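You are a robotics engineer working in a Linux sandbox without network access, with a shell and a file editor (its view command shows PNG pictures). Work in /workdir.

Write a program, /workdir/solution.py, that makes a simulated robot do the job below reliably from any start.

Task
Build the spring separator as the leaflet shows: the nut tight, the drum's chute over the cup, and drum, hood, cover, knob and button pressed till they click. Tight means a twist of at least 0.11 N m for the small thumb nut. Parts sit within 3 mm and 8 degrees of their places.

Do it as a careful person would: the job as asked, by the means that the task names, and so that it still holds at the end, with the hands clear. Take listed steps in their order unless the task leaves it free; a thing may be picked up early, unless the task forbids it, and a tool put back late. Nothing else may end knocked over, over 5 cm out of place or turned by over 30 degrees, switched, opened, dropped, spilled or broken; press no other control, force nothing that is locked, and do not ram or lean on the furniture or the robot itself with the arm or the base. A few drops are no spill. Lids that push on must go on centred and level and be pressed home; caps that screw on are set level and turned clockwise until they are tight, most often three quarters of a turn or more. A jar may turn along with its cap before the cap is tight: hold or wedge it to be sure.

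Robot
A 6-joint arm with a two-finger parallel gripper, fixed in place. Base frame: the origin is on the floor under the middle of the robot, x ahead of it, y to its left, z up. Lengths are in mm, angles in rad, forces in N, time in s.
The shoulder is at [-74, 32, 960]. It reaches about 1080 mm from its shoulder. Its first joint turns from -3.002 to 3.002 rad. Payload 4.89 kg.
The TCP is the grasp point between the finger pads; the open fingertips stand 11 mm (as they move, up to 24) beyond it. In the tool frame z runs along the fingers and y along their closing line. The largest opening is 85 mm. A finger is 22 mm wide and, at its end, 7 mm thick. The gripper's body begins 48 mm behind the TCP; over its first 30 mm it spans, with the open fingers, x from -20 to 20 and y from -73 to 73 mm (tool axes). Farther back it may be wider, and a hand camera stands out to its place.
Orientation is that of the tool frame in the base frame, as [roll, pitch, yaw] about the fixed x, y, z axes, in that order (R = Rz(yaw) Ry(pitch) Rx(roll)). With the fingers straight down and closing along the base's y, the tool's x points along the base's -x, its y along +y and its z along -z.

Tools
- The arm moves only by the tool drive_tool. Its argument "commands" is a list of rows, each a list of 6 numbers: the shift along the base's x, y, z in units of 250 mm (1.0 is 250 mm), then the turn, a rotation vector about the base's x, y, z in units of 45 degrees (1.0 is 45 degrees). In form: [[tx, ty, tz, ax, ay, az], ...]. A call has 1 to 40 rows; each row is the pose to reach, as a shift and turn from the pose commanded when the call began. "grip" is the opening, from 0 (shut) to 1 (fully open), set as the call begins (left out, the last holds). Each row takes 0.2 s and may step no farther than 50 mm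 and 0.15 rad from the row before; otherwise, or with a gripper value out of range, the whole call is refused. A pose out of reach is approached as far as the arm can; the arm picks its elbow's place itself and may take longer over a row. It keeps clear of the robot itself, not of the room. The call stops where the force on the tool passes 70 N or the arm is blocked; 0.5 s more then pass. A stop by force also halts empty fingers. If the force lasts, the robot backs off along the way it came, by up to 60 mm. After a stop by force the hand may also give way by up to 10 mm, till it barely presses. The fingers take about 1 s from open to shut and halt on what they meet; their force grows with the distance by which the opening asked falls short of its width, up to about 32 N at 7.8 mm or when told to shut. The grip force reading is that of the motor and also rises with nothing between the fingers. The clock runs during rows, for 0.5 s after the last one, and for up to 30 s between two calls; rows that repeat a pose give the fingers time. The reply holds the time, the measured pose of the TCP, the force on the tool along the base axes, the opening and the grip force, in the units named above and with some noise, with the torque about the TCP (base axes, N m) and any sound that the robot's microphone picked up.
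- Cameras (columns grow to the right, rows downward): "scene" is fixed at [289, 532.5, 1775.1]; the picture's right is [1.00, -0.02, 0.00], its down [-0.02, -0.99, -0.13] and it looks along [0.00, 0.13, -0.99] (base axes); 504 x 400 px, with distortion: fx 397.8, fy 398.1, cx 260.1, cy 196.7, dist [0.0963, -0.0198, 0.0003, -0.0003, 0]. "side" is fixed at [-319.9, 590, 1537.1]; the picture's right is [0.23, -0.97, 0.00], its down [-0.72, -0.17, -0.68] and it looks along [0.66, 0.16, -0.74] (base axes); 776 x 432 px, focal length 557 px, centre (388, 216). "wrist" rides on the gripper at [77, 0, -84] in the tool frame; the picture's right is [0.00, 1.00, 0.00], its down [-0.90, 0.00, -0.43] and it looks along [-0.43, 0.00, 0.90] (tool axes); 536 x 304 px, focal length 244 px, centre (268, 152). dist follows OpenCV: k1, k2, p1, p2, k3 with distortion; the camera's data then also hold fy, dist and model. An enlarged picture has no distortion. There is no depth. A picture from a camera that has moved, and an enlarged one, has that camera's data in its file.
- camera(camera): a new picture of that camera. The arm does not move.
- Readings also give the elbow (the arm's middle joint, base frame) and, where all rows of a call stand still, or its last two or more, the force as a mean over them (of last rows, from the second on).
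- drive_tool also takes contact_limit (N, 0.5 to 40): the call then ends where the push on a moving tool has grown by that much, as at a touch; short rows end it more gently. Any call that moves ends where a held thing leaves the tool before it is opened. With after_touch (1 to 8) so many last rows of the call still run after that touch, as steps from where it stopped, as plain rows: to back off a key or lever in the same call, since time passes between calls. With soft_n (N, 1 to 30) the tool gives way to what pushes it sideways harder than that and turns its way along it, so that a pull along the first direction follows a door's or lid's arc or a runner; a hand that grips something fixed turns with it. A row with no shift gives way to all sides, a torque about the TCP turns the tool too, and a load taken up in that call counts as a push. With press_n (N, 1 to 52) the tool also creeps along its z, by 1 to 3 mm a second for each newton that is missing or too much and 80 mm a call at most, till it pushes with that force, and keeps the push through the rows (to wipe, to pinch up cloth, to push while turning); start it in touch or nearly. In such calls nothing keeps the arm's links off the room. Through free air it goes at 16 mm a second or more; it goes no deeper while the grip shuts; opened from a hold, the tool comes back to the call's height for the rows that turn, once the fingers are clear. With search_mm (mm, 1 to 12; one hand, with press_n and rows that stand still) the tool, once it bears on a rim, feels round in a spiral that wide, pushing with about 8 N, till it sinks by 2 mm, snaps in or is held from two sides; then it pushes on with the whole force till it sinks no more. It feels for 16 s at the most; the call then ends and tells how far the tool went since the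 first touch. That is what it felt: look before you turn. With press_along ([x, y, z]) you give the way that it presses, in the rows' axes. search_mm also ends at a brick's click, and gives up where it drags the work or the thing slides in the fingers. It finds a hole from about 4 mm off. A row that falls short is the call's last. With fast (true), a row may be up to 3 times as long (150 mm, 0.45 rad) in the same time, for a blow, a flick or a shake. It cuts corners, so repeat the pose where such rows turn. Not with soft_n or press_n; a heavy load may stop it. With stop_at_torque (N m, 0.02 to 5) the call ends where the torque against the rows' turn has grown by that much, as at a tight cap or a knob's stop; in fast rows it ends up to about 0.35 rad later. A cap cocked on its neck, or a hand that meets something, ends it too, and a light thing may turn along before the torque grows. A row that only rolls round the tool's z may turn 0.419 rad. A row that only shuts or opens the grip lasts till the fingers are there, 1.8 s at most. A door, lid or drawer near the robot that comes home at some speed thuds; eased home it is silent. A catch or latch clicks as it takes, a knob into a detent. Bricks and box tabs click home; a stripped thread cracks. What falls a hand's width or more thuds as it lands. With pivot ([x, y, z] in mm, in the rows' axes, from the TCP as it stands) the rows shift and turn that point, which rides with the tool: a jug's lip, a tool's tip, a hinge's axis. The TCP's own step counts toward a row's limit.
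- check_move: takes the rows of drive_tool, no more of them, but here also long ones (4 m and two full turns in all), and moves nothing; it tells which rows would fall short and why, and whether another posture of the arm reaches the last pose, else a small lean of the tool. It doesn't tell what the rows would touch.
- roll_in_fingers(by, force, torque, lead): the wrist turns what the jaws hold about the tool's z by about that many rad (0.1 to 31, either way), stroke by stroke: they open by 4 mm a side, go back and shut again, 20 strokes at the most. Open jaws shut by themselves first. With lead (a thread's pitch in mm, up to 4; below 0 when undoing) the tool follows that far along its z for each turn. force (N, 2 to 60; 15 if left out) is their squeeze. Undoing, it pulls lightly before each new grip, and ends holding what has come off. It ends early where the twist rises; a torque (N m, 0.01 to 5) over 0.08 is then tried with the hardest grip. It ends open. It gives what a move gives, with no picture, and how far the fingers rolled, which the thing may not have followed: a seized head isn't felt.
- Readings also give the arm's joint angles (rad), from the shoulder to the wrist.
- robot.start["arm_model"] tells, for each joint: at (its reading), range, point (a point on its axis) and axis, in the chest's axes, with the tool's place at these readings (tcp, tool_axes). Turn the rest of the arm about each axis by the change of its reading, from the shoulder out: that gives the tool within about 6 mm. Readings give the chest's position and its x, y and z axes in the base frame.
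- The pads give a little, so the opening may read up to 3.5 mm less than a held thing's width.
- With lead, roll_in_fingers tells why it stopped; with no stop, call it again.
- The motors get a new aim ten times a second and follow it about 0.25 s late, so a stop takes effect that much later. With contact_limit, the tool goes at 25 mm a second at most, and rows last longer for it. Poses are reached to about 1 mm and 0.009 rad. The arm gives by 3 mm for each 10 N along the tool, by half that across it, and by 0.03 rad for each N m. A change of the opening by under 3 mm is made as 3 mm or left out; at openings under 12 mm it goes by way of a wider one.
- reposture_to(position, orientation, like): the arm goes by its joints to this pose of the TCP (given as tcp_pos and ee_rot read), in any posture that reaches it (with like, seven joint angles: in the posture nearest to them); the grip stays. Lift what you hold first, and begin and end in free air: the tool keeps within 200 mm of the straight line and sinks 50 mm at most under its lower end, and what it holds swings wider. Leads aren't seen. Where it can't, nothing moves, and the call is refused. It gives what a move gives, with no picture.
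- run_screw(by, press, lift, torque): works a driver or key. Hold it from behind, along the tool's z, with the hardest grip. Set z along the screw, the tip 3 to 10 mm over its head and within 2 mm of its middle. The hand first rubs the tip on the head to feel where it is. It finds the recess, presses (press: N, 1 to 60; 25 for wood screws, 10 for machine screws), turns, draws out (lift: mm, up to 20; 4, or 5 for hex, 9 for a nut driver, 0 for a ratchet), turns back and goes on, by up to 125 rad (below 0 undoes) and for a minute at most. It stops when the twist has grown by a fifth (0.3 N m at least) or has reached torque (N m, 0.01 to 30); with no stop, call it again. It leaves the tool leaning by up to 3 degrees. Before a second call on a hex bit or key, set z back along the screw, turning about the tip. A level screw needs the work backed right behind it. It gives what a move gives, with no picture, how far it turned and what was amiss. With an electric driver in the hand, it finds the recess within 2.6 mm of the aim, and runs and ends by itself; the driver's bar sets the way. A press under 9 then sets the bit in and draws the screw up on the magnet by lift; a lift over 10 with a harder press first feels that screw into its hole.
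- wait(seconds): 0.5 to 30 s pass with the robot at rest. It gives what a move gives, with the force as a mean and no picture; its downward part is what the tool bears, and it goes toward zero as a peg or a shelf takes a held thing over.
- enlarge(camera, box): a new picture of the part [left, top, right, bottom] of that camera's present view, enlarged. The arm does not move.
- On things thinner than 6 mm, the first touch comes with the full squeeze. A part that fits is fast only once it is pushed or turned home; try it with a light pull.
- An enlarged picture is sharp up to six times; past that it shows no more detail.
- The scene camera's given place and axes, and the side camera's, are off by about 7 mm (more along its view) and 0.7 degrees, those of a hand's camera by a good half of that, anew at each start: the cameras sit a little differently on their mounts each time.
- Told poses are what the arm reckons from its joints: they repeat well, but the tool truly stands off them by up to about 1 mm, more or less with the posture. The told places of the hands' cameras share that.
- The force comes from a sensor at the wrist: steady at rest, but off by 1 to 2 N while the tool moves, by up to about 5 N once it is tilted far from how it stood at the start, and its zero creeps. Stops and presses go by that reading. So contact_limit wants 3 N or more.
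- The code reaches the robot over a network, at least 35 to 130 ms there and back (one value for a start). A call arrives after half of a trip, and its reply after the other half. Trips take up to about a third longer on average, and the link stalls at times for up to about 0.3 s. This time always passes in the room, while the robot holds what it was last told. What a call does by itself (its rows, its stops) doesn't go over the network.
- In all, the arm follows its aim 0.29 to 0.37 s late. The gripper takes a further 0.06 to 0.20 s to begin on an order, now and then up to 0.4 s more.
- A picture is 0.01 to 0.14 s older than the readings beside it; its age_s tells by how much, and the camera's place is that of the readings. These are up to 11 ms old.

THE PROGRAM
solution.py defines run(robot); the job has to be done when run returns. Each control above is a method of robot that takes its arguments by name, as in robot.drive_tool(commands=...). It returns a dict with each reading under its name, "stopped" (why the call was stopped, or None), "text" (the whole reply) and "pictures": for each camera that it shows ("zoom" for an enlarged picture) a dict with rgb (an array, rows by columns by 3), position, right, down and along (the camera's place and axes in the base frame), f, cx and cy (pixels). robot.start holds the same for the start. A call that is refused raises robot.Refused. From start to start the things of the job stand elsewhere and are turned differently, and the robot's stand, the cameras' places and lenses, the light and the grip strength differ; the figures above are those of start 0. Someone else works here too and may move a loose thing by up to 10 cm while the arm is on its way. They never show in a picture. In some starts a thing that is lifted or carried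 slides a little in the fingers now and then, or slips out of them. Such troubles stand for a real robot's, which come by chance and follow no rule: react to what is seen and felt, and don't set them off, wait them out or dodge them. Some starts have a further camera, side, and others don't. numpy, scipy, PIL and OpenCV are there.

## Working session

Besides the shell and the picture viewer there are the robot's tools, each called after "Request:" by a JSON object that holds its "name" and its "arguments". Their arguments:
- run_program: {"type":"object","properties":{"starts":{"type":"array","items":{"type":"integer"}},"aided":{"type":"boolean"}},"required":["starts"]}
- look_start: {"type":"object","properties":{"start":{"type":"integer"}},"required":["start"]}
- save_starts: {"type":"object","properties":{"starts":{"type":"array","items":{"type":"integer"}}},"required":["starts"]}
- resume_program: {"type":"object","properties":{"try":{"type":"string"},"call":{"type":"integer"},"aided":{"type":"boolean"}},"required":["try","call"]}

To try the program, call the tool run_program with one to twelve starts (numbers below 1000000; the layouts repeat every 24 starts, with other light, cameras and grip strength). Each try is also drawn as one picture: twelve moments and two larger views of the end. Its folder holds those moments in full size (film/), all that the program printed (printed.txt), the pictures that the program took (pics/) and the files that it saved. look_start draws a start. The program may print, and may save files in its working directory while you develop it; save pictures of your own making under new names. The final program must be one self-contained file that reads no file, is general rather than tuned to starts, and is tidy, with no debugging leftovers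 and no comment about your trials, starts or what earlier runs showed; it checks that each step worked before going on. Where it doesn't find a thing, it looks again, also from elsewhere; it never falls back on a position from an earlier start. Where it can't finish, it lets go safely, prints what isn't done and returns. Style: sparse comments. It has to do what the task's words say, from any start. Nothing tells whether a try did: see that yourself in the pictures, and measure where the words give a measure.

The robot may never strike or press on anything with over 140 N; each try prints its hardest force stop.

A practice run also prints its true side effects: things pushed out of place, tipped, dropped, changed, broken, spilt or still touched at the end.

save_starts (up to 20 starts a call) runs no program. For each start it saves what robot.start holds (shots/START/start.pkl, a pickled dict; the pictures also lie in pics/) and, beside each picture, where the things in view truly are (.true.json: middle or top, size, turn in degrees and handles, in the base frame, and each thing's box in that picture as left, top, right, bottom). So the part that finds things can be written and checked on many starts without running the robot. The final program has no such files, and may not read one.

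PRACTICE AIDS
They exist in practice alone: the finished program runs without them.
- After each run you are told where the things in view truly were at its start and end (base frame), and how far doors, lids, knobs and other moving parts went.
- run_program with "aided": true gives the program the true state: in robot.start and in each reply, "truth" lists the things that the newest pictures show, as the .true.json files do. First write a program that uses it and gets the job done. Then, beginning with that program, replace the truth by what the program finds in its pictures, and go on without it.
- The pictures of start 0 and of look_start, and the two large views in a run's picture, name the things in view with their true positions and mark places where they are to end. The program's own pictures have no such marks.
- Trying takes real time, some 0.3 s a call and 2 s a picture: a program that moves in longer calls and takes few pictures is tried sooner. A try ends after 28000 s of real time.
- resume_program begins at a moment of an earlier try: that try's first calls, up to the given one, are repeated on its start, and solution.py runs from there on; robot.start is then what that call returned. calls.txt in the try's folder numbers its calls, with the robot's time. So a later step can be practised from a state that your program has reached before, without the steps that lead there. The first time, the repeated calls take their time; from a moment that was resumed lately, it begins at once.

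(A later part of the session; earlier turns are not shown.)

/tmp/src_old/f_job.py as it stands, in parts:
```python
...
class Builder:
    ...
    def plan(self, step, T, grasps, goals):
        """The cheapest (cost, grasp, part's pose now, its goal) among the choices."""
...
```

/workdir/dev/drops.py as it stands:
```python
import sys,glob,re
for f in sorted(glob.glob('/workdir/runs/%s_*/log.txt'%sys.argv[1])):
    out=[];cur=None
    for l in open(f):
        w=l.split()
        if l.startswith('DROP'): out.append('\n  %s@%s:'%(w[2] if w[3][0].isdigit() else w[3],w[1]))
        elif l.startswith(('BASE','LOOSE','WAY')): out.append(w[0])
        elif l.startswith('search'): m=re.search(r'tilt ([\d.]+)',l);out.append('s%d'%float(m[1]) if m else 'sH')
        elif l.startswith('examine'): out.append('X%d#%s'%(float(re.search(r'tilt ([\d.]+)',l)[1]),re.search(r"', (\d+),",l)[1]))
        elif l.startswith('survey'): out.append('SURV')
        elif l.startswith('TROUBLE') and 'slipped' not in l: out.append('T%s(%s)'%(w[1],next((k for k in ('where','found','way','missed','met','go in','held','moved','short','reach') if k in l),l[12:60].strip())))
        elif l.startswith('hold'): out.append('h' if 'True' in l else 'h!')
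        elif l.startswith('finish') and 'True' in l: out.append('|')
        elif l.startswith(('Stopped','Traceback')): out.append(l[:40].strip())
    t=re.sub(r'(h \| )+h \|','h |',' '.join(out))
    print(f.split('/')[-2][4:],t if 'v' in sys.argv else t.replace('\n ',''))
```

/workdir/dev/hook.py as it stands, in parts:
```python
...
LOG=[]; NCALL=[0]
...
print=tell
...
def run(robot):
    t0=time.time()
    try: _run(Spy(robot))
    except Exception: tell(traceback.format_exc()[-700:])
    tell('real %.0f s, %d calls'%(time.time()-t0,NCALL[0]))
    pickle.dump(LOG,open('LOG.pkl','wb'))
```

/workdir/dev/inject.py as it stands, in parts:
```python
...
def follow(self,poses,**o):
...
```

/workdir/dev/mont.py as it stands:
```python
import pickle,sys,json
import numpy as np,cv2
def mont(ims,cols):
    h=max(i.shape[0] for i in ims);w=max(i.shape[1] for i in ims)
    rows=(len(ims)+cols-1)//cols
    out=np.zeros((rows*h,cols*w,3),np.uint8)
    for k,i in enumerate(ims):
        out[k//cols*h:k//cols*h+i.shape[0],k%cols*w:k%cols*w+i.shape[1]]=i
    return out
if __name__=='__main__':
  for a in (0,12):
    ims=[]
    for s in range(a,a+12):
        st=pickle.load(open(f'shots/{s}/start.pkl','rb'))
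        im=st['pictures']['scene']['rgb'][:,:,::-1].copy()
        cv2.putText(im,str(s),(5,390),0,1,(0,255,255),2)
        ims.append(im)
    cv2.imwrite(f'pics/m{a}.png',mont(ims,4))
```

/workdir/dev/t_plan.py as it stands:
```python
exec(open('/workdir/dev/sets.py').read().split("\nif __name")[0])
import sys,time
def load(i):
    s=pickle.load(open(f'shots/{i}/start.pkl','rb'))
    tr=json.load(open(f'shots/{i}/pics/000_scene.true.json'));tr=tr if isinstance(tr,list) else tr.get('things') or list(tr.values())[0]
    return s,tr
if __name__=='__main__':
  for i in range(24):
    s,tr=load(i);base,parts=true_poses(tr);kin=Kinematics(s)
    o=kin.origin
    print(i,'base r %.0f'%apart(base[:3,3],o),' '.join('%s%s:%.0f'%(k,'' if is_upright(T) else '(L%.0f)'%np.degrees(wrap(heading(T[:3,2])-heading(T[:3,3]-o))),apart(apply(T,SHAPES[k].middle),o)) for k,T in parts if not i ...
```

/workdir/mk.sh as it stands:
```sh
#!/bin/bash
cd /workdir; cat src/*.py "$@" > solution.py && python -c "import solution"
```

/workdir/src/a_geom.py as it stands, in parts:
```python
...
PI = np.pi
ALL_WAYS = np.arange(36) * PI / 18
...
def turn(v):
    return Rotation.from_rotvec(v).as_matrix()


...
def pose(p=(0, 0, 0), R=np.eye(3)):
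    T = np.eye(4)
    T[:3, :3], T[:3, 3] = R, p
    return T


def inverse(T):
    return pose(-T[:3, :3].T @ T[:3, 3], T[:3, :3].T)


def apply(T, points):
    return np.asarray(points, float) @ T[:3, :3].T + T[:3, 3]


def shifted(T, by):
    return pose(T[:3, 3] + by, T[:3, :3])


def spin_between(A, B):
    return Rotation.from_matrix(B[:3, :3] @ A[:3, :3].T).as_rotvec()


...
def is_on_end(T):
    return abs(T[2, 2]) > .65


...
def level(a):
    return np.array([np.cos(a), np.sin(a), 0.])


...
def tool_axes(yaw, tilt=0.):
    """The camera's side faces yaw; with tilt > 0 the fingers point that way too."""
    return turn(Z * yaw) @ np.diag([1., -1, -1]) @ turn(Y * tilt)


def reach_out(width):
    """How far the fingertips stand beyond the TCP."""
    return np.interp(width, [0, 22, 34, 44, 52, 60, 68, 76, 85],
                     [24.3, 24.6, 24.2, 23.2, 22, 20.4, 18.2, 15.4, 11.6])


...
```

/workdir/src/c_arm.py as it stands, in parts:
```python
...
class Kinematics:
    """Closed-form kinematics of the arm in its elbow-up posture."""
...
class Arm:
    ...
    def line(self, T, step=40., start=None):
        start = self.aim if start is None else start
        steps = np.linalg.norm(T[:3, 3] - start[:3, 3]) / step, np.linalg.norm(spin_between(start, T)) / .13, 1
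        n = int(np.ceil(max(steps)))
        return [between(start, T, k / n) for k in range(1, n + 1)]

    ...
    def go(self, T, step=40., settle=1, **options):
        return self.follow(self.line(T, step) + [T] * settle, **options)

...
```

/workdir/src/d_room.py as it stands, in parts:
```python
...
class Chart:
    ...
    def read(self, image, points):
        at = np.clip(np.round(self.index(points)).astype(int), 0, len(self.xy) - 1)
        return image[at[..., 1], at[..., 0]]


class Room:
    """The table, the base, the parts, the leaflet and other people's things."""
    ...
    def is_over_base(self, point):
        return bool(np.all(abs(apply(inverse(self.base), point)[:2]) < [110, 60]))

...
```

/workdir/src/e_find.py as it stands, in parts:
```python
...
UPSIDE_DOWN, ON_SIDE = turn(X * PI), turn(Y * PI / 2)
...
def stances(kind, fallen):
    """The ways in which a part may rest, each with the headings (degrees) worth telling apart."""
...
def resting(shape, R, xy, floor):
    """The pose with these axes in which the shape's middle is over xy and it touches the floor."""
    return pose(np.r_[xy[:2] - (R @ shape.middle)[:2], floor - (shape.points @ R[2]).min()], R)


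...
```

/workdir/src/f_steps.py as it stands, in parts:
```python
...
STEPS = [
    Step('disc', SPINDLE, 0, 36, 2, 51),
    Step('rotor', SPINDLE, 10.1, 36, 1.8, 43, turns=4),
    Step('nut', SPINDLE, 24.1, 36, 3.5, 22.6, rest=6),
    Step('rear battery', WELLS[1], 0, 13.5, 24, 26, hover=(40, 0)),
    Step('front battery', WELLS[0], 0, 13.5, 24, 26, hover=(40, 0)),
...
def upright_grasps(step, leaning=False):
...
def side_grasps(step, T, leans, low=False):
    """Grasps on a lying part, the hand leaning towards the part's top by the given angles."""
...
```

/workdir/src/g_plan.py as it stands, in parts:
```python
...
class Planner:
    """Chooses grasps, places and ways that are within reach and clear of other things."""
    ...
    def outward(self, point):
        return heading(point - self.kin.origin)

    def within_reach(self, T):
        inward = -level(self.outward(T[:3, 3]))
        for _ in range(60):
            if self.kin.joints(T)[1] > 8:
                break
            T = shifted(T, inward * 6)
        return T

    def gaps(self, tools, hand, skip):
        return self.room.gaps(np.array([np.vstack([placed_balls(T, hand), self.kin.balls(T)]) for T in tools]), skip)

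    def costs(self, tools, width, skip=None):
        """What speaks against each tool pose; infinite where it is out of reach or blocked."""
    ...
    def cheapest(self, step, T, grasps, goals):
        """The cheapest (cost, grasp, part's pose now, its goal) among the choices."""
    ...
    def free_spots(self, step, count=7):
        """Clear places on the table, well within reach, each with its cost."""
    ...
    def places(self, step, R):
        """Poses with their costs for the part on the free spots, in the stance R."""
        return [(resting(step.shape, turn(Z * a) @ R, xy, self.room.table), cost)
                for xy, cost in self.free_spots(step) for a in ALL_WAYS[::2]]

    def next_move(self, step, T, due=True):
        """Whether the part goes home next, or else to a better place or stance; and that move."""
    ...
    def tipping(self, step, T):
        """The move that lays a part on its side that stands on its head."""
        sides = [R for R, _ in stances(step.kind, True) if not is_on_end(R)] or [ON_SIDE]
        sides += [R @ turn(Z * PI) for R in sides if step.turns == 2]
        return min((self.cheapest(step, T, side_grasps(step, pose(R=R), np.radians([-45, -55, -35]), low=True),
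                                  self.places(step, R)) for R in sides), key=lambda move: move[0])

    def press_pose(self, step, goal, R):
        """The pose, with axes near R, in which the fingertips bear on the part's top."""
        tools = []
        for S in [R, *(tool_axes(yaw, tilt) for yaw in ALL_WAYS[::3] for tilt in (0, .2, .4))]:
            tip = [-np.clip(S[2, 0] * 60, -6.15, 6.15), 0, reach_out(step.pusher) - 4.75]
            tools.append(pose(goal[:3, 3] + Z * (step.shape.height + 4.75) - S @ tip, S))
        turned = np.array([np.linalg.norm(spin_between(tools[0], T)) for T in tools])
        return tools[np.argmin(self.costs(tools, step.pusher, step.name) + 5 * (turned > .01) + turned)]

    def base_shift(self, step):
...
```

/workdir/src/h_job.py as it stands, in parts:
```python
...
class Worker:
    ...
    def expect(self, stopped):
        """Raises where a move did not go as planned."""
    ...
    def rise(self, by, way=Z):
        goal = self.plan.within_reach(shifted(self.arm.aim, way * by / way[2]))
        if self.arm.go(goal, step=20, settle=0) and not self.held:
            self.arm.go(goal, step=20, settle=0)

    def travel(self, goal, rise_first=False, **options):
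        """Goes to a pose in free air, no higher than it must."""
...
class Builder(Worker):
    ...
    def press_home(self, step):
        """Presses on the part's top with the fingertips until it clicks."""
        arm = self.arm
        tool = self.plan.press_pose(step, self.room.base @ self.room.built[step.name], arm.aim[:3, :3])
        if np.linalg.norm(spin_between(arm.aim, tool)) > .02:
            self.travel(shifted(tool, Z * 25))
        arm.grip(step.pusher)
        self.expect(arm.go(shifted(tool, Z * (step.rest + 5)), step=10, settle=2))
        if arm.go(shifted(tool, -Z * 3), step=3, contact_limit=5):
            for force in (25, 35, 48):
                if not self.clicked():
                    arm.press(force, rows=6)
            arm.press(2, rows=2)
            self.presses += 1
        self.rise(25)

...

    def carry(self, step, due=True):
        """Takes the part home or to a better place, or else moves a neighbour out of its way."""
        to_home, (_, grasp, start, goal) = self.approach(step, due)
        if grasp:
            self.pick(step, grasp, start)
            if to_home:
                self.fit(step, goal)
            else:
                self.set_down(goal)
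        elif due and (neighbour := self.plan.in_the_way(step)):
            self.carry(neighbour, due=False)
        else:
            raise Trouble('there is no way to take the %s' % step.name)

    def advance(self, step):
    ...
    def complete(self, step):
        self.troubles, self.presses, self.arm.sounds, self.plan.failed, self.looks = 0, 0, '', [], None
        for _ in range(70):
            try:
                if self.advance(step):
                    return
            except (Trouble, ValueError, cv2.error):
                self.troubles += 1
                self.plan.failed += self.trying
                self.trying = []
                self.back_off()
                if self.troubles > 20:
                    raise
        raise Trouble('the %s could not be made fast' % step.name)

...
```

```bash
cd /workdir && ls runs/020_start504 runs/020_start504/film | head -40; cat dev/show.py; cat dev/sets.py | head -40; python dev/drops.py 020
```

```text
runs/020_start504:
LOG.pkl
calls.txt
film
film.png
log.txt
pics
printed.txt
solution.py

runs/020_start504/film:
00_0s.png
01_18s.png
02_28s.png
03_75s.png
04_94s.png
05_109s.png
06_131s.png
07_146s.png
08_172s.png
09_204s.png
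10_226s.png
11_254s.png
exec(open('/workdir/dev/lib.py').read())
import functools
@functools.cache
def load(run): return {d['n']:d for d in pickle.load(open(f'/workdir/runs/{run}/LOG.pkl','rb'))}
def show(items,cols=3,s=1,plain=False):
    ims=[]
    for run,n in items:
        d=load(run)[n];v=mkview(d)
        best={f[0]:f for f in sorted(d['fits'],key=lambda f:f[3])}
        ims.append(draw(v,[] if plain else [(BASE if k=='base' else SHAPES[k],f[1],f[2]) for k,f in best.items() if k!='?'],s,f"{run[-7:]} {n} {d['who'][-1]} "+' '.join('%.2f'%f[3] for f in best.values())))
    cv2.imwrite('/workdir/pics/v.png',mont(ims,cols))
if __name__=='__main__':
    a=sys.argv[1:];s=2 if 'x' in a else 1;items=[]
    for w in a:
        if '_' in w: run=w
        elif w.isdigit(): items.append((run,int(w)))
    show(items,3 if s==1 else 2,s,'p' in a)
exec(open('/workdir/dev/lib.py').read())
NAMES={'floor disc':'disc','rotor':'rotor','catch cup':'cup','baffle ring':'ring','hopper':'hopper','battery':'battery','small thumb nut':'nut','separator drum':'drum','drum hood':'hood','battery cover':'cover','speed knob':'knob','run button':'button'}
def true_poses(truth,table=739.5):
    out=[];base=None
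    for t in truth:
        c=np.array(t['centre']);yaw=np.radians(t['yaw']);k=NAMES.get(t['name'])
        if t['name']=='separator base': base=pose(np.r_[c[:2],table],turn(Z*yaw))
        if not k: continue
        R=turn(Z*yaw)
        if t['tilt']>45: R=turn(Z*yaw)@turn(Y*np.radians(22.5))@turn(X*PI/2) if k=='drum' else turn(Z*(yaw+PI))@turn(Y*PI/2)
        out.append((k,pose(c-R@[11.6*(k=='drum'),0,SHAPES[k].height/2]+Z*(table-740),R)))
    return base,out
if __name__=='__main__':
    S={}
    for run in sorted(glob.glob('/workdir/runs/01[34]_*')):
        L=pickle.load(open(run+'/LOG.pkl','rb'))
        P=[d for d in L if d['who'][-1]=='photos'];W=[d for d in L if d['who'][-1]=='wristphotos']
        if len(P)<10: continue
        S[run.split('/')[-1]]=dict(scene=P,wrist=W,first=L[0])
    pickle.dump(S,open('/workdir/dev/sets.pkl','wb'));print(list(S))
    ims=[]
    for k in list(S)[::3]:
        base,parts=true_poses(S[k]['scene'][0]['truth'])
        ch=Chart(base[:3,3],450,1.3);pts=ch.points(745.);im=np.zeros(pts.shape,np.uint8);best=np.full(pts.shape[:2],-1e9)
        for d in S[k]['scene'][1:]:
            v=mkview(d);uv=v.project(pts);m=np.minimum(uv,v.size-uv).min(-1);sel=(m>0)&(m>best);best[sel]=m[sel];im[sel]=sample(v.rgb,uv)[sel]
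        ims.append(im[::-1,:,::-1].copy());print(k,v.scale(base[:3,3]),v.size)
    cv2.imwrite('/workdir/pics/v.png',mont(ims,3))
start504 SURV  disc@34: s0 X10#48 h h |  rotor@98: s180 T110(way) T113(way) T116(way) T119(way) T122(way) T125(way) T128(way) T131(way) T134(way) T137(way) T140(way) T143(way) T146(way) T149(way) T152(way) T155(way) T158(way) T161(way) T164(way) T167(way) Stopped: there is no way to take the rot
start505 SURV  disc@34: s0 h | WAY h  rotor@94: s0 h |  nut@137: s180 h h h | h h |  button@270: s0 h |  knob@317: s0 X0#333 h | h T380(where) s90 h h |  cup@442: s0 h | h  drum@499: sH |  ring@543: s180 h h h |  hood@617: s180 h h h h |  hopper@714: s63 h h h |
start506 SURV T60(where) s0  disc@78: s0 X9#92 h h h h |  nut@193: s0 X152#208 h h h | BASE h h | WAY h  battery@328: s90 X91#342 h T365(where) s90 h h |  knob@447: s90 X86#465 h h | h  cover@533: SURV s90 h h | h h  drum@664: SURV s90 h h h |  ring@759: s0 X27#773 h h |  hood@823: sH | h |
start508 SURV  disc@34: s0 X0#48 h |  rotor@83: s0 X33#97 h h |  battery@175: s0 X0#190 h |  battery@225: s90 h h |  button@287: s90 X104#303 T305(way) X104#312 T314(way) X104#321 T323(way) X104#330 T332(way) X67#339 T341(way) X67#348 T350(way) X104#357 T359(way) X107#366 T368(way) T371(way) T374(way) T377(way) T380(way) T383(way) T386(way) T389(way) T392(way) T395(way) T398(way) T401(way) T404(way) Stopped: there is no way to take the but
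start509 SURV h | T48(where) s0  rotor@66: s0 h |  nut@113: s180 X179#128 h h h h |  battery@212: s90 h h |  battery@270: s90 h h | WAY h h h | h h |  hopper@561: s0 h |
start512 SURV  disc@34: s0 X10#48 h h |  rotor@98: s180 X16#112 h h | WAY T150(way)  nut@163: s0 h | BASE h h |  battery@233: s90 h h |  button@294: SURV T351(found) SURV T406(found) SURV T461(found) SURV T516(found) SURV T571(found) SURV T626(found) SURV T681(found) SURV T736(found) SURV T791(found) SURV T846(found) SURV T901(found) SURV T956(found) SURV T1011(found) SURV T1066(found) SURV T1121(found) SURV T1176(found) SURV T1231(found) SURV T1286(found) SURV T1341(found) SURV T1396(found) Stopped: the button was not found. Not d
```

```bash
cd /workdir && cat dev/lib.py | head -30; grep -n "@11[0-3]\|@109\|@106\|@107\|@108" runs/020_start504/log.txt | tail; grep -n "@30[3-5]\|@31[0-4]" runs/020_start508/log.txt | tail -12
```

```text
import pickle,sys,glob,json
sys.path.insert(0,'/workdir/dev')
from mont import mont
for _f in sorted(glob.glob('/workdir/src/*.py')): exec(compile(open(_f).read(),_f,'exec'))
np.set_printoptions(precision=2,suppress=True,linewidth=200)
def mkview(d,mount=None):
    T=d['tool']@(Arm.MOUNT if mount is None else mount) if d.get('tool') is not None and (mount is not None or 'T' not in d) else d['T']
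    v=View(dict(rgb=d['rgb'],f=d['f'],cx=d['c'][0]+.5,cy=d['c'][1]+.5,position=T[:3,3],right=T[:3,0],down=T[:3,1],along=T[:3,2]))
    if d.get('tool') is not None:
        v.tool=d['tool'];v.width=d['w'];v.hand=[apply(v.tool,s(d['w'],k)) for s in (pad,finger_back) for k in (-1,1)]
    return v
def draw(v,items,s=1,txt=None):
    im=cv2.resize(v.rgb[:,:,::-1],None,fx=s,fy=s,interpolation=cv2.INTER_CUBIC)
    for it in items:
        p,n=outline(v,*it)
        if len(p)==0: continue
        o,f=find_edges(v,p,n,4)
        for u,a,b in zip(v.project(p),o,f):
            x,y=int((u[0]+.5)*s),int((u[1]+.5)*s)
            im[y:y+1+(s>1),x:x+1+(s>1)]=(0,255,255) if b>.7 and abs(a)<1.5 else (255,0,255)
    if txt: cv2.putText(im,txt,(4,16),0,.5,(255,255,255),1)
    return im
def calib(views,B,rounds=(25,15,8,5,3,2,2)):
    mount=Arm.MOUNT.copy()
    for reach in rounds:
        A=np.diag(1/np.array([4,4,4,.008,.008,.008,20,20,20,.001,.001,.1])**2);b=np.zeros(12)
        d=inverse(Arm.MOUNT)@mount;b[:3]=-d[:3,3]/16;b[3:6]=-Rotation.from_matrix(d[:3,:3]).as_rotvec()/.008**2
        for v in views:
            v.T=v.tool@mount;R=v.T[:3,:3]
            p,g,o,w=edge_terms(v,BASE,B,(),reach)
152:  @110 inspect rotor fit 0.99 [202.1  829.78 753.98] yaw 6.0 tilt 180.0
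153:  @110 inspect rotor fit 0.99 [202.1  829.78 753.97] yaw 6.7 tilt 180.0
154:  @110 inspect rotor support 0.99 [202.1  829.78 753.97] yaw 6.7 tilt 180.0
155:  @110 inspect rotor support 0.99 [202.1  829.78 753.97] yaw 6.7 tilt 180.0
162:  @113 inspect rotor fit 0.98 [202.14 829.56 753.93] yaw 6.1 tilt 180.0
163:  @113 inspect rotor fit 0.98 [202.14 829.49 754.11] yaw 6.4 tilt 180.0
164:  @113 inspect rotor support 0.98 [202.14 829.49 754.11] yaw 6.4 tilt 180.0
165:  @113 inspect rotor support 0.98 [202.14 829.49 754.11] yaw 6.4 tilt 180.0
396:  @303 examine button fit 0.83 [261.73 753.63 793.89] yaw 82.6 tilt 104.9
397:  @303 examine button support 0.88 [261.73 753.63 793.89] yaw 82.6 tilt 104.9
411:  @312 examine button fit 0.80 [261.75 753.69 793.24] yaw 67.1 tilt 104.4
412:  @312 examine button support 0.83 [261.75 753.69 793.24] yaw 67.1 tilt 104.4
```

```bash
cd /workdir && python dev/show.py 020_start504 110 020_start508 301 303 305 p
```

```text
(no output)
```

View /workdir/pics/v.png

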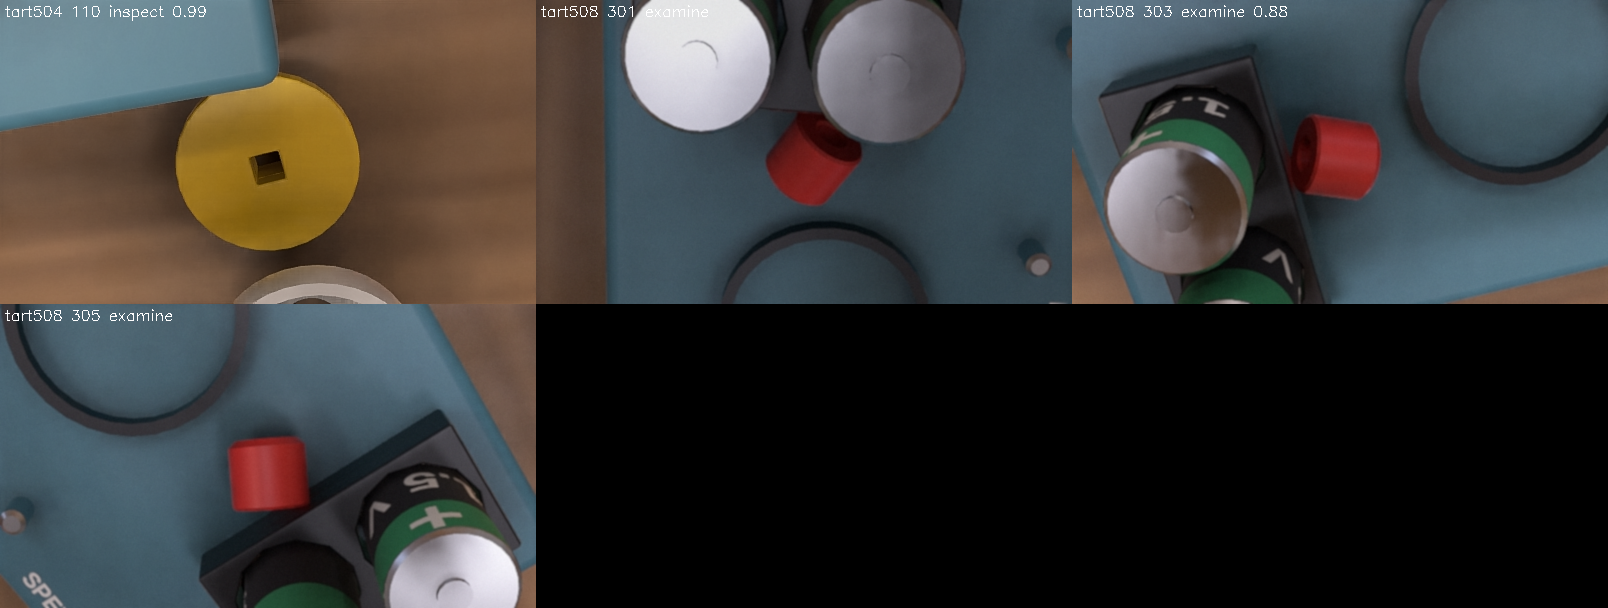

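```bash
cd /workdir && cat > dev/t_stuck.py <<'E'
exec(open('/workdir/dev/t_plan.py').read().split("\nif __name")[0])
def planner(run,n):
    L=pickle.load(open(f'/workdir/runs/{run}/LOG.pkl','rb'));d=[d for d in L if d['n']>=n][0]['room']
    s,_=load(int(run.split('start')[1])%24);room=Room();room.base,room.table,room.built,room.loose=d['base'],d['table'],d['built'],d['loose']
    return Planner(Kinematics(s),room)
S={s.name:s for s in STEPS}
if __name__=='__main__':
  p=planner('020_start504',113);room=p.room
  for k in S:
    st=S[k];out=[]
    for xy,_ in p.free_spots(st,5):
        T=resting(st.shape,UPSIDE_DOWN,xy,room.table);m=p.tipping(st,T);out.append('%.1f'%m[0])
    print(k,out)
  m=p.next_move(S['rotor'],room.loose['rotor']);print(m[0],m[1][0])
  p=planner('020_start508',314);m=p.next_move(S['button'],p.room.loose['button']);print(m[0],m[1][0])
E
python dev/t_stuck.py
```

```text
disc ['2.9', '2.9', '2.9', '3.2', '3.0']
rotor ['3.5', '3.3', '3.0', '3.3', '4.2']
nut ['2.9', '2.9', '2.9', '3.0', '3.3']
rear battery ['0.9', '0.7', '0.8', '1.0', '0.7']
front battery ['0.9', '0.7', '0.8', '1.0', '0.7']
button ['4.9', '4.8', '4.7', '4.7', '5.2']
knob ['2.9', '2.8', '2.8', '2.7', '3.3']
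cover ['1.0', '0.9', '0.9', '1.0', '0.9']
cup ['0.7', '0.7', '0.7', '0.6', '0.7']
drum ['1.0', '0.9', '0.9', '1.0', '1.0']
ring ['0.9', '0.8', '0.8', '1.3', '1.1']
hood ['0.9', '0.8', '0.8', '0.8', '0.8']
hopper ['inf', 'inf', 'inf', 'inf', 'inf']
False inf
False inf
```

```bash
cd /workdir && cp -r src src_020 && python - <<'E'
import re
def sub(f,a,b):
    s=open(f).read();assert s.count(a)==1,(f,a,s.count(a));open(f,'w').write(s.replace(a,b))
sub('src/g_plan.py','''        """The move that lays a part on its side that stands on its head."""
        sides = [R for R, _ in stances(step.kind, True) if not is_on_end(R)] or [ON_SIDE]
        sides += [R @ turn(Z * PI) for R in sides if step.turns == 2]
        return min((self.cheapest(step, T, side_grasps(step, pose(R=R), np.radians([-45, -55, -35]), low=True),
                                  self.places(step, R)) for R in sides), key=lambda move: move[0])

    def press_pose(self, step, goal, R):
        """The pose, with axes near R, in which the fingertips bear on the part's top."""
        tools = []
        for S in [R, *(tool_axes(yaw, tilt) for yaw in ALL_WAYS[::3] for tilt in (0, .2, .4))]:
            tip = [-np.clip(S[2, 0] * 60, -6.15, 6.15), 0, reach_out(step.pusher) - 4.75]
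            tools.append(pose(goal[:3, 3] + Z * (step.shape.height + 4.75) - S @ tip, S))
        turned = np.array([np.linalg.norm(spin_between(tools[0], T)) for T in tools])
        return tools[np.argmin(self.costs(tools, step.pusher, step.name) + 5 * (turned > .01) + turned)]
''','''        """The move that tips a part over that stands on its head, or that first takes it where it can be."""
        sides = [R for R, _ in stances(step.kind, True) if abs(R[2, 2]) < .1] or [turn(Y * 1.33)]
        sides += [R @ turn(Z * PI) for R in sides if step.turns == 2]
        leans = np.radians([-45, -55, -36])
        tipped = min((self.cheapest(step, T, side_grasps(step, pose(R=R), leans, low=True), self.places(step, R))
                      for R in sides), key=lambda move: move[0])
        if tipped[1]:
            return tipped
        grasps = upright_grasps(step, leaning=True)
        for grasp in grasps:
            grasp.T = pose(Z * (step.tips + min(step.shape.height - 2, 35)), UPSIDE_DOWN) @ grasp.T
        return self.cheapest(step, T, grasps, self.places(step, UPSIDE_DOWN))

    def press_pose(self, name, point, width, R):
        """The cost and pose, with axes near R, in which the fingertips bear on a point of a part."""
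        tools = []
        for S in [R, *(tool_axes(yaw, tilt) for yaw in ALL_WAYS[::3] for tilt in (0, .2, .4))]:
            tip = [-np.clip(S[2, 0] * 60, -6.15, 6.15), 0, reach_out(width) - 4.75]
            tools.append(pose(point + Z * 4.75 - S @ tip, S))
        turned = np.array([np.linalg.norm(spin_between(tools[0], T)) for T in tools])
        cost = self.costs(tools, width, name) + 5 * (turned > .01) + turned
        return cost.min(), tools[cost.argmin()]

    def dragging(self, step, T):
        """The pose of the shut fingers on a cornered part and the shift that frees it, or None."""
        room, points, middle = self.room, apply(T, step.shape.points), apply(T, step.shape.middle)
        top = points[points[:, 2] > points[:, 2].max() - 3].mean(0)
        cost, tool = self.press_pose(step.name, top, 0, tool_axes(self.outward(top) + PI))
        balls, offers = np.c_[points + Z * 3, np.zeros(len(points))], []
        for shift in [level(a) * far for a in ALL_WAYS[::2] for far in (18, 35) if np.isfinite(cost)]:
            way = np.linspace(0, 1, 5)[:, None] * shift
            under, beside, foreign = room.gaps(balls + np.c_[way, np.zeros(5)][:, None], step.name)
            hand = self.costs([shifted(tool, by) for by in way], 0, step.name).max()
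            if under.min() > min(under[0], 0) - 1 and room.is_over_base(middle + shift) == room.is_over_base(middle):
                offers.append((hand - min(beside[-1], foreign[-1]), shift))
        return next(((tool, shift) for cost, shift in sorted(offers, key=lambda offer: offer[0])[:8]
                     if np.isfinite(cost) and self.next_move(step, shifted(T, shift), False)[1][1]), None)
''')
sub('src/h_job.py','''        tool = self.plan.press_pose(step, self.room.base @ self.room.built[step.name], arm.aim[:3, :3])
''','''        top = apply(self.room.base @ self.room.built[step.name], Z * step.shape.height)
        _, tool = self.plan.press_pose(step.name, top, step.pusher, arm.aim[:3, :3])
''')
sub('src/h_job.py','''    def carry(self, step, due=True):
        """Takes the part home or to a better place, or else moves a neighbour out of its way."""
''','''    def drag(self, step, tool, shift):
        """Draws a cornered part into the open with the fingertips on its top."""
        arm, loose = self.arm, self.room.loose
        self.trying = [tool]
        self.travel(self.plan.within_reach(shifted(tool, Z * 50)), grip=0.)
        self.expect(arm.go(shifted(tool, Z * 8), step=10, settle=2, contact_limit=7))
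        arm.go(shifted(tool, -Z * 5), step=2, contact_limit=4)
        arm.follow(arm.line(shifted(arm.aim, shift), step=4), press_n=5, press_along=[0., 0., -1.])
        loose[step.name] = shifted(loose[step.name], shift)
        self.rise(60)

    def carry(self, step, due=True):
        """Takes the part home or to a better place, or else makes room to take it."""
''')
sub('src/h_job.py','''            self.carry(neighbour, due=False)
''','''            self.carry(neighbour, due=False)
        elif due and (way := self.plan.dragging(step, self.room.loose[step.name])):
            self.drag(step, *way)
''')
sub('src/h_job.py','''            except (Trouble, ValueError, cv2.error):
                self.troubles += 1
''','''            except (Trouble, ValueError, cv2.error) as trouble:
                self.troubles += 6 if 'not found' in str(trouble) else 1
''')
E
cat >> dev/t_stuck.py <<'E'
  t=time.time();r=p.dragging(S['button'],p.room.loose['button']);print(r,time.time()-t,inverse(p.room.base)@p.room.loose['button'])
  p=planner('020_start504',113);t=time.time();r=p.dragging(S['rotor'],p.room.loose['rotor']);print(r,time.time()-t)
E
python dev/t_stuck.py
```

```text
disc ['3.1', '3.0', '3.0', '3.3', '3.1']
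rotor ['3.6', '3.9', '3.0', '3.8', '4.7']
nut ['2.9', '2.9', '2.9', '3.0', '3.3']
rear battery ['0.8', '0.7', '0.8', '0.9', '0.7']
front battery ['0.8', '0.7', '0.8', '0.9', '0.7']
button ['4.9', '4.8', '4.7', '4.7', '5.2']
knob ['2.9', '2.8', '2.8', '2.7', '3.3']
cover ['1.0', '0.9', '0.9', '1.0', '0.9']
cup ['0.7', '0.7', '0.7', '0.6', '0.7']
drum ['1.0', '0.9', '0.9', '1.0', '1.0']
ring ['0.9', '0.8', '0.8', '1.3', '1.2']
hood ['0.9', '0.8', '0.9', '0.8', '0.8']
hopper ['0.9', '0.7', '0.7', '1.0', '0.7']
False 4.391590128687988
False inf
(array([[ -0.98,   0.  ,  -0.2 , 257.9 ],
       [  0.  ,   1.  ,   0.  , 754.52],
       [  0.2 ,   0.  ,  -0.98, 826.16],
       [  0.  ,   0.  ,   0.  ,   1.  ]]), array([ -3.13, -17.73,   0.  ])) 4.44995379447937 [[ 0.08  0.52 -0.85 56.5 ]
 [ 0.59  0.66  0.46  8.05]
 [ 0.81 -0.53 -0.26 54.28]
 [ 0.    0.    0.    1.  ]]
(array([[ -0.49,  -0.87,  -0.1 , 201.03],
       [ -0.85,   0.5 ,  -0.17, 827.93],
       [  0.2 ,   0.  ,  -0.98, 778.6 ],
       [  0.  ,   0.  ,   0.  ,   1.  ]]), array([-32.89, -11.97,   0.  ])) 1.067192792892456
```

```bash
cd /workdir && python dev/drops.py 019 | cut -c1-260; ./mk.sh dev/hook.py dev/inject.py
```

```text
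start480 SURV h |  rotor@59: SURV T83(where) h h | h LOOSE | h |  button@215: h |  cover@287: h h h |  drum@390: SURV T411(where) SURV T440(moved) SURV T459(where) SURV T515(found) SURV T535(where) SURV T591(found) SURV T647(found) SURV T695(where) T707(moved)
start481 SURV h |  rotor@55: SURV h h h T131(way) T134(way) T137(way) T140(way) T143(way) T146(way) T149(way) T152(way) T155(way) T158(way) T161(way) T164(way) T167(way) Stopped: there is no way to take the rot
start482 SURV h |  rotor@55: T70(where) T81(where) SURV T140(found) SURV T199(found) SURV T258(found) SURV T317(found) SURV T376(found) SURV T435(found) SURV T494(found) SURV T553(found) SURV T612(found) SURV T671(found) SURV T730(found) Stopped: the rotor was
start483 SURV  disc@34: h |  rotor@74: h | BASE h h | T162(where)  battery@180:  cover@204: h h | h h |  drum@382: SURV T403(where) SURV T423(where) SURV T444(where) SURV T500(found) SURV T520(where) SURV T540(where) SURV T560(where) SURV T581(where) SURV T601
start484 SURV  disc@34: h |  rotor@77: h |  nut@117: h h |  button@222: h | h h h |  drum@367: SURV h h h |  ring@458: SURV T518(found) SURV T541(where) SURV T600(found) SURV T659(found) SURV T682(where) SURV T741(found) SURV T800(found) SURV T859(found) SURV 
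start485 SURV h |  rotor@55: h h h | SURV T130(where) SURV T150(where) SURV T170(where) SURV T190(where) SURV T210(where) SURV T230(where) SURV T250(where) SURV T270(where) SURV T290(where) SURV T310(where) SURV T330(where) SURV T351(where) SURV T371(where) SU
start486 SURV h |  nut@76: h |  knob@188: h | h h h | h h h |  hood@396: h h h |  hopper@476: T492(missed) T502(missed) T512(missed) T522(missed) T532(missed) T542(missed) T545(where) T560(missed) T570(missed) T580(missed) T590(missed) T600(missed) T610(missed
start488 SURV  disc@34: h |  rotor@74: T83(where) T91(where) SURV T147(found) SURV T203(found) SURV T259(found) SURV T315(found) SURV T371(found) SURV T427(found) SURV T483(found) SURV T539(found) SURV T595(found) SURV T651(found) SURV T707(found) Stopped: the
```

Request:
{"name": "run_program", "arguments": {"starts": [504,508,481,482,484,486,488]}}

```text
start 504: the program ran to its end; ended at 1341 s after 780 calls; force stops 0; side effects: none; picture: runs/021_start504/film.png
truly, at the start (base frame, mm): separator base middle [305.0, 745.0, 779.0], turned 0.0 degrees; floor disc middle [178.0, 612.0, 745.0], turned -18.0 degrees; rotor middle [274.0, 613.0, 747.0], turned -82.0 degrees; catch cup middle [392.0, 584.0, 758.0], turned -103.0 degrees; baffle ring middle [140.0, 734.0, 749.0], turned -178.0 degrees; hopper middle [211.0, 864.0, 758.0], turned -46.0 degrees; battery middle [509.0, 765.0, 765.0], turned -135.0 degrees; battery middle [513.0, 655.0, 765.0], turned 78.0 degrees; small thumb nut middle [460.0, 755.0, 747.0], turned 171.0 degrees; separator drum middle [74.0, 822.0, 765.0], turned -179.0 degrees; drum hood middle [87.0, 612.0, 750.0], turned 87.0 degrees; battery cover middle [487.0, 872.0, 761.0], turned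 46.0 degrees; speed knob middle [464.0, 648.0, 749.0], turned -137.0 degrees; run button middle [303.0, 891.0, 747.0], turned -19.0 degrees; triangle ring middle [-13.0, 612.0, 745.0], turned 20.0 degrees; round ring middle [-68.0, 680.0, 745.0], turned 0.0 degrees
truly, at the end (base frame, mm): separator base middle [303.0, 745.0, 779.0], turned 0.0 degrees; floor disc middle [242.0, 750.0, 787.0], turned -164.0 degrees; rotor middle [242.0, 750.0, 799.0], turned -180.0 degrees; catch cup middle [309.0, 750.0, 800.0], turned -44.0 degrees; baffle ring middle [241.0, 749.0, 855.0], turned -68.0 degrees; hopper middle [241.0, 749.0, 883.0], turned -36.0 degrees; battery middle [381.0, 747.0, 807.0], turned -135.0 degrees; battery middle [381.0, 779.0, 807.0], turned -163.0 degrees; small thumb nut middle [241.0, 749.0, 813.0], turned -151.0 degrees; separator drum middle [253.0, 749.0, 818.0], turned 0.0 degrees; drum hood middle [241.0, 749.0, 866.0], turned 118.0 degrees; battery cover middle [381.0, 763.0, 809.0], turned 180.0 degrees; speed knob middle [382.0, 703.0, 791.0], turned 78.0 degrees; run button middle [332.0, 702.0, 790.0], turned -174.0 degrees; separator leaflet middle [219.0, 1057.0, 873.0], turned -7.0 degrees; wedge cord lock middle [-12.0, 750.0, 746.0], turned -25.0 degrees
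real 1191 s, 780 calls

start 508: the program ran to its end; ended at 1401 s after 827 calls; force stops 0; side effects: none; picture: runs/021_start508/film.png
truly, at the start (base frame, mm): separator base middle [205.0, 745.0, 779.0], turned 0.0 degrees; floor disc middle [1.0, 595.0, 745.0], turned 162.0 degrees; rotor middle [85.0, 620.0, 747.0], turned 40.0 degrees; catch cup middle [399.0, 695.0, 758.0], turned -149.0 degrees; baffle ring middle [-28.0, 747.0, 749.0], turned -20.0 degrees; hopper middle [171.0, 893.0, 758.0], turned 180.0 degrees; battery middle [373.0, 796.0, 765.0], turned -163.0 degrees; battery middle [287.0, 585.0, 765.0], turned -176.0 degrees; small thumb nut middle [255.0, 648.0, 747.0], turned -81.0 degrees; separator drum middle [291.0, 863.0, 765.0], turned -19.0 degrees; drum hood middle [79.0, 866.0, 750.0], turned -102.0 degrees; battery cover middle [403.0, 878.0, 761.0], turned -121.0 degrees; speed knob middle [323.0, 638.0, 749.0], turned 61.0 degrees; run button middle [428.0, 580.0, 747.0], turned 86.0 degrees
truly, at the end (base frame, mm): separator base middle [204.0, 744.0, 779.0], turned 1.0 degrees; floor disc middle [142.0, 748.0, 787.0], turned 59.0 degrees; rotor middle [143.0, 749.0, 799.0], turned 1.0 degrees; catch cup middle [210.0, 749.0, 800.0], turned -177.0 degrees; baffle ring middle [143.0, 749.0, 855.0], turned -57.0 degrees; hopper middle [142.0, 748.0, 883.0], turned -12.0 degrees; battery middle [282.0, 779.0, 807.0], turned -165.0 degrees; battery middle [282.0, 747.0, 807.0], turned 7.0 degrees; small thumb nut middle [142.0, 748.0, 813.0], turned -117.0 degrees; separator drum middle [154.0, 749.0, 818.0], turned 0.0 degrees; drum hood middle [142.0, 748.0, 866.0], turned -151.0 degrees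; battery cover middle [282.0, 763.0, 809.0], turned -179.0 degrees; speed knob middle [283.0, 703.0, 791.0], turned -92.0 degrees; run button middle [233.0, 701.0, 790.0], turned 121.0 degrees; separator leaflet middle [191.0, 1048.0, 873.0], turned 2.0 degrees; wedge cord lock middle [-112.0, 750.0, 746.0], turned -25.0 degrees
real 1263 s, 827 calls

start 481: the program ran to its end; ended at 1385 s after 794 calls; force stops 0; side effects: none; picture: runs/021_start481/film.png
truly, at the start (base frame, mm): separator base middle [328.0, 806.0, 779.0], turned -8.0 degrees; floor disc middle [169.0, 652.0, 745.0], turned 4.0 degrees; rotor middle [153.0, 759.0, 747.0], turned 1.0 degrees; catch cup middle [468.0, 683.0, 758.0], turned -109.0 degrees; baffle ring middle [64.0, 781.0, 749.0], turned 13.0 degrees; hopper middle [244.0, 944.0, 758.0], turned 27.0 degrees; battery middle [476.0, 901.0, 765.0], turned 166.0 degrees; battery middle [334.0, 664.0, 765.0], turned -150.0 degrees; small thumb nut middle [545.0, 613.0, 747.0], turned 58.0 degrees; separator drum middle [129.0, 889.0, 765.0], turned 13.0 degrees; drum hood middle [96.0, 632.0, 750.0], turned -177.0 degrees; battery cover middle [356.0, 935.0, 761.0], turned -83.0 degrees; speed knob middle [340.0, 610.0, 749.0], turned -171.0 degrees; run button middle [245.0, 679.0, 747.0], turned 61.0 degrees; locating pin middle [624.0, 674.0, 764.0], turned 0.0 degrees
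truly, at the end (base frame, mm): separator base middle [328.0, 805.0, 779.0], turned -8.0 degrees; floor disc middle [268.0, 819.0, 787.0], turned -25.0 degrees; rotor middle [267.0, 819.0, 799.0], turned 172.0 degrees; catch cup middle [335.0, 809.0, 800.0], turned -164.0 degrees; baffle ring middle [267.0, 819.0, 855.0], turned -47.0 degrees; hopper middle [267.0, 818.0, 883.0], turned -19.0 degrees; battery middle [410.0, 827.0, 807.0], turned -149.0 degrees; battery middle [405.0, 796.0, 807.0], turned -158.0 degrees; small thumb nut middle [267.0, 819.0, 813.0], turned -151.0 degrees; separator drum middle [279.0, 817.0, 818.0], turned -8.0 degrees; drum hood middle [267.0, 819.0, 866.0], turned 145.0 degrees; battery cover middle [408.0, 812.0, 809.0], turned 171.0 degrees; speed knob middle [399.0, 752.0, 791.0], turned 171.0 degrees; run button middle [349.0, 759.0, 790.0], turned 143.0 degrees; separator leaflet middle [242.0, 1104.0, 873.0], turned 0.0 degrees; wedge cord lock middle [-12.0, 800.0, 746.0], turned -25.0 degrees
real 1189 s, 794 calls

start 482: the program ran to its end; ended at 1291 s after 750 calls; force stops 0; side effects: none; picture: runs/021_start482/film.png
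truly, at the start (base frame, mm): separator base middle [550.0, 513.0, 779.0], turned -46.0 degrees; floor disc middle [332.0, 482.0, 745.0], turned -50.0 degrees; rotor middle [434.0, 390.0, 747.0], turned -114.0 degrees; catch cup middle [712.0, 541.0, 758.0], turned 159.0 degrees; baffle ring middle [405.0, 627.0, 749.0], turned -31.0 degrees; hopper middle [569.0, 659.0, 758.0], turned 47.0 degrees; battery middle [786.0, 463.0, 765.0], turned -177.0 degrees; battery middle [453.0, 468.0, 765.0], turned 85.0 degrees; small thumb nut middle [490.0, 317.0, 747.0], turned -17.0 degrees; separator drum middle [469.0, 714.0, 765.0], turned 110.0 degrees; drum hood middle [268.0, 586.0, 750.0], turned -47.0 degrees; battery cover middle [703.0, 385.0, 761.0], turned -76.0 degrees; speed knob middle [382.0, 525.0, 749.0], turned -169.0 degrees; run button middle [664.0, 578.0, 747.0], turned -127.0 degrees; triangle ring middle [211.0, 653.0, 745.0], turned -25.0 degrees; round ring middle [221.0, 741.0, 745.0], turned -45.0 degrees
truly, at the end (base frame, mm): separator base middle [550.0, 513.0, 779.0], turned -46.0 degrees; floor disc middle [511.0, 561.0, 787.0], turned -116.0 degrees; rotor middle [510.0, 562.0, 799.0], turned -139.0 degrees; catch cup middle [558.0, 512.0, 800.0], turned -124.0 degrees; baffle ring middle [511.0, 561.0, 855.0], turned 87.0 degrees; hopper middle [510.0, 561.0, 883.0], turned -40.0 degrees; battery middle [628.0, 480.0, 807.0], turned -153.0 degrees; battery middle [605.0, 459.0, 807.0], turned 72.0 degrees; small thumb nut middle [511.0, 562.0, 813.0], turned 98.0 degrees; separator drum middle [519.0, 553.0, 818.0], turned -46.0 degrees; drum hood middle [511.0, 562.0, 866.0], turned -24.0 degrees; battery cover middle [617.0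, 470.0, 809.0], turned 134.0 degrees; speed knob middle [574.0, 428.0, 791.0], turned -164.0 degrees; run button middle [538.0, 463.0, 790.0], turned -53.0 degrees; separator leaflet middle [762.0, 744.0, 873.0], turned -54.0 degrees; wedge cord lock middle [310.0, 751.0, 746.0], turned -70.0 degrees
LOOSE 155
real 1245 s, 750 calls

start 484: the program ran to its end; ended at 1490 s after 760 calls; force stops 0; side effects: none; picture: runs/021_start484/film.png
truly, at the start (base frame, mm): separator base middle [205.0, 745.0, 779.0], turned 0.0 degrees; floor disc middle [1.0, 595.0, 745.0], turned 162.0 degrees; rotor middle [85.0, 620.0, 747.0], turned 40.0 degrees; catch cup middle [399.0, 695.0, 758.0], turned -149.0 degrees; baffle ring middle [-28.0, 747.0, 749.0], turned -20.0 degrees; hopper middle [171.0, 893.0, 758.0], turned 180.0 degrees; battery middle [373.0, 796.0, 765.0], turned -163.0 degrees; battery middle [287.0, 585.0, 765.0], turned -176.0 degrees; small thumb nut middle [255.0, 648.0, 747.0], turned -81.0 degrees; separator drum middle [291.0, 863.0, 765.0], turned -19.0 degrees; drum hood middle [79.0, 866.0, 750.0], turned -102.0 degrees; battery cover middle [403.0, 878.0, 761.0], turned -121.0 degrees; speed knob middle [323.0, 638.0, 749.0], turned 61.0 degrees; run button middle [428.0, 580.0, 747.0], turned 86.0 degrees; triangle ring middle [-113.0, 612.0, 745.0], turned 20.0 degrees; round ring middle [-168.0, 680.0, 745.0], turned 0.0 degrees
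truly, at the end (base frame, mm): separator base middle [205.0, 745.0, 779.0], turned 0.0 degrees; floor disc middle [143.0, 750.0, 787.0], turned -42.0 degrees; rotor middle [143.0, 749.0, 799.0], turned -1.0 degrees; catch cup middle [399.0, 695.0, 758.0], turned -149.0 degrees; baffle ring middle [-28.0, 747.0, 749.0], turned -20.0 degrees; hopper middle [205.0, 605.0, 758.0], turned 129.0 degrees; battery middle [283.0, 744.0, 807.0], turned 71.0 degrees; battery middle [285.0, 781.0, 807.0], turned 11.0 degrees; small thumb nut middle [143.0, 750.0, 813.0], turned -25.0 degrees; separator drum middle [286.0, 866.0, 767.0], turned -19.0 degrees; drum hood middle [79.0, 866.0, 750.0], turned -102.0 degrees; battery cover middle [284.0, 802.0, 817.0], turned -174.0 degrees; speed knob middle [283.0, 703.0, 791.0], turned 51.0 degrees; run button middle [233.0, 702.0, 790.0], turned 79.0 degrees; separator leaflet middle [190.0, 1044.0, 873.0], turned 3.0 degrees; stop collar middle [515.0, 810.0, 754.0], turned 0.0 degrees
Stopped: stopped in row 7: the force on the tool changed by as much as was asked; the commanded pose now lies on the row's line, as far along as the tool got. Not done: cover, cup, drum, ring, hood, hopper.
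real 1532 s, 760 calls

start 486: the program ran to its end; ended at 1263 s after 657 calls; force stops 0; side effects: sep drum on the floor; picture: runs/021_start486/film.png
truly, at the start (base frame, mm): separator base middle [611.0, 443.0, 779.0], turned -47.0 degrees; floor disc middle [388.0, 424.0, 745.0], turned -45.0 degrees; rotor middle [482.0, 340.0, 747.0], turned 165.0 degrees; catch cup middle [731.0, 241.0, 758.0], turned 153.0 degrees; baffle ring middle [450.0, 585.0, 749.0], turned -38.0 degrees; hopper middle [653.0, 584.0, 758.0], turned -45.0 degrees; battery middle [737.0, 529.0, 765.0], turned -144.0 degrees; battery middle [604.0, 282.0, 765.0], turned -93.0 degrees; small thumb nut middle [610.0, 208.0, 747.0], turned -86.0 degrees; separator drum middle [533.0, 657.0, 765.0], turned 138.0 degrees; drum hood middle [375.0, 542.0, 750.0], turned 147.0 degrees; battery cover middle [789.0, 375.0, 761.0], turned -12.0 degrees; speed knob middle [466.0, 442.0, 749.0], turned 114.0 degrees; run button middle [731.0, 329.0, 747.0], turned 46.0 degrees; triangle ring middle [282.0, 583.0, 745.0], turned -25.0 degrees
truly, at the end (base frame, mm): separator base middle [611.0, 443.0, 779.0], turned -47.0 degrees; floor disc middle [573.0, 491.0, 787.0], turned -102.0 degrees; rotor middle [573.0, 492.0, 799.0], turned 133.0 degrees; catch cup middle [619.0, 442.0, 800.0], turned -99.0 degrees; baffle ring middle [450.0, 585.0, 749.0], turned -38.0 degrees; hopper middle [653.0, 584.0, 758.0], turned -45.0 degrees; battery middle [689.0, 409.0, 807.0], turned -101.0 degrees; battery middle [665.0, 386.0, 807.0], turned -100.0 degrees; small thumb nut middle [573.0, 491.0, 813.0], turned -74.0 degrees; separator drum middle [-506.0, 84.0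, 25.0], turned -102.0 degrees; drum hood middle [375.0, 542.0, 750.0], turned 147.0 degrees; battery cover middle [677.0, 398.0, 809.0], turned 132.0 degrees; speed knob middle [633.0, 357.0, 791.0], turned -156.0 degrees; run button middle [599.0, 393.0, 790.0], turned 89.0 degrees; separator leaflet middle [828.0, 677.0, 873.0], turned -45.0 degrees; ladder lock middle [476.0, 776.0, 745.0], turned -30.0 degrees
Stopped: the drum is not where it should be. Not done: drum, ring, hood, hopper.
real 1315 s, 657 calls

start 488: the program ran to its end; ended at 793 s after 556 calls; force stops 0; side effects: sep key on the floor; picture: runs/021_start488/film.png
truly, at the start (base frame, mm): separator base middle [198.0, 689.0, 779.0], turned -3.0 degrees; floor disc middle [86.0, 529.0, 745.0], turned 11.0 degrees; rotor middle [270.0, 539.0, 747.0], turned -32.0 degrees; catch cup middle [350.0, 538.0, 758.0], turned -27.0 degrees; baffle ring middle [-17.0, 665.0, 749.0], turned 88.0 degrees; hopper middle [111.0, 803.0, 758.0], turned -13.0 degrees; battery middle [418.0, 570.0, 765.0], turned 98.0 degrees; battery middle [409.0, 721.0, 765.0], turned 100.0 degrees; small thumb nut middle [130.0, 591.0, 747.0], turned 19.0 degrees; separator drum middle [9.0, 825.0, 776.0], turned -47.0 degrees; drum hood middle [-12.0, 560.0, 750.0], turned 34.0 degrees; battery cover middle [347.0, 827.0, 761.0], turned 108.0 degrees; speed knob middle [472.0, 532.0, 749.0], turned -172.0 degrees; run button middle [407.0, 671.0, 747.0], turned 70.0 degrees; triangle ring middle [-113.0, 562.0, 745.0], turned 20.0 degrees; round ring middle [-168.0, 630.0, 745.0], turned 0.0 degrees
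truly, at the end (base frame, mm): separator base middle [198.0, 689.0, 779.0], turned -3.0 degrees; floor disc middle [137.0, 697.0, 787.0], turned 175.0 degrees; rotor middle [136.0, 697.0, 799.0], turned -3.0 degrees; catch cup middle [350.0, 538.0, 758.0], turned -27.0 degrees; baffle ring middle [-17.0, 665.0, 749.0], turned 88.0 degrees; hopper middle [111.0, 803.0, 758.0], turned -13.0 degrees; battery middle [277.0, 719.0, 807.0], turned 171.0 degrees; battery middle [276.0, 687.0, 807.0], turned 64.0 degrees; small thumb nut middle [136.0, 696.0, 813.0], turned -17.0 degrees; separator drum middle [9.0, 825.0, 776.0], turned -47.0 degrees; drum hood middle [-12.0, 560.0, 750.0], turned 34.0 degrees; battery cover middle [347.0, 827.0, 761.0], turned 108.0 degrees; speed knob middle [472.0, 532.0, 749.0], turned -172.0 degrees; run button middle [281.0, 321.0, 8.0], turned -96.0 degrees; locating pin middle [524.0, 574.0, 764.0], turned 0.0 degrees; punch middle [524.0, 616.0, 767.0], turned 0.0 degrees
BASE 289 front battery
Stopped: the button was not found. Not done: button, knob, cover, cup, drum, ring, hood, hopper.
real 882 s, 556 calls
```

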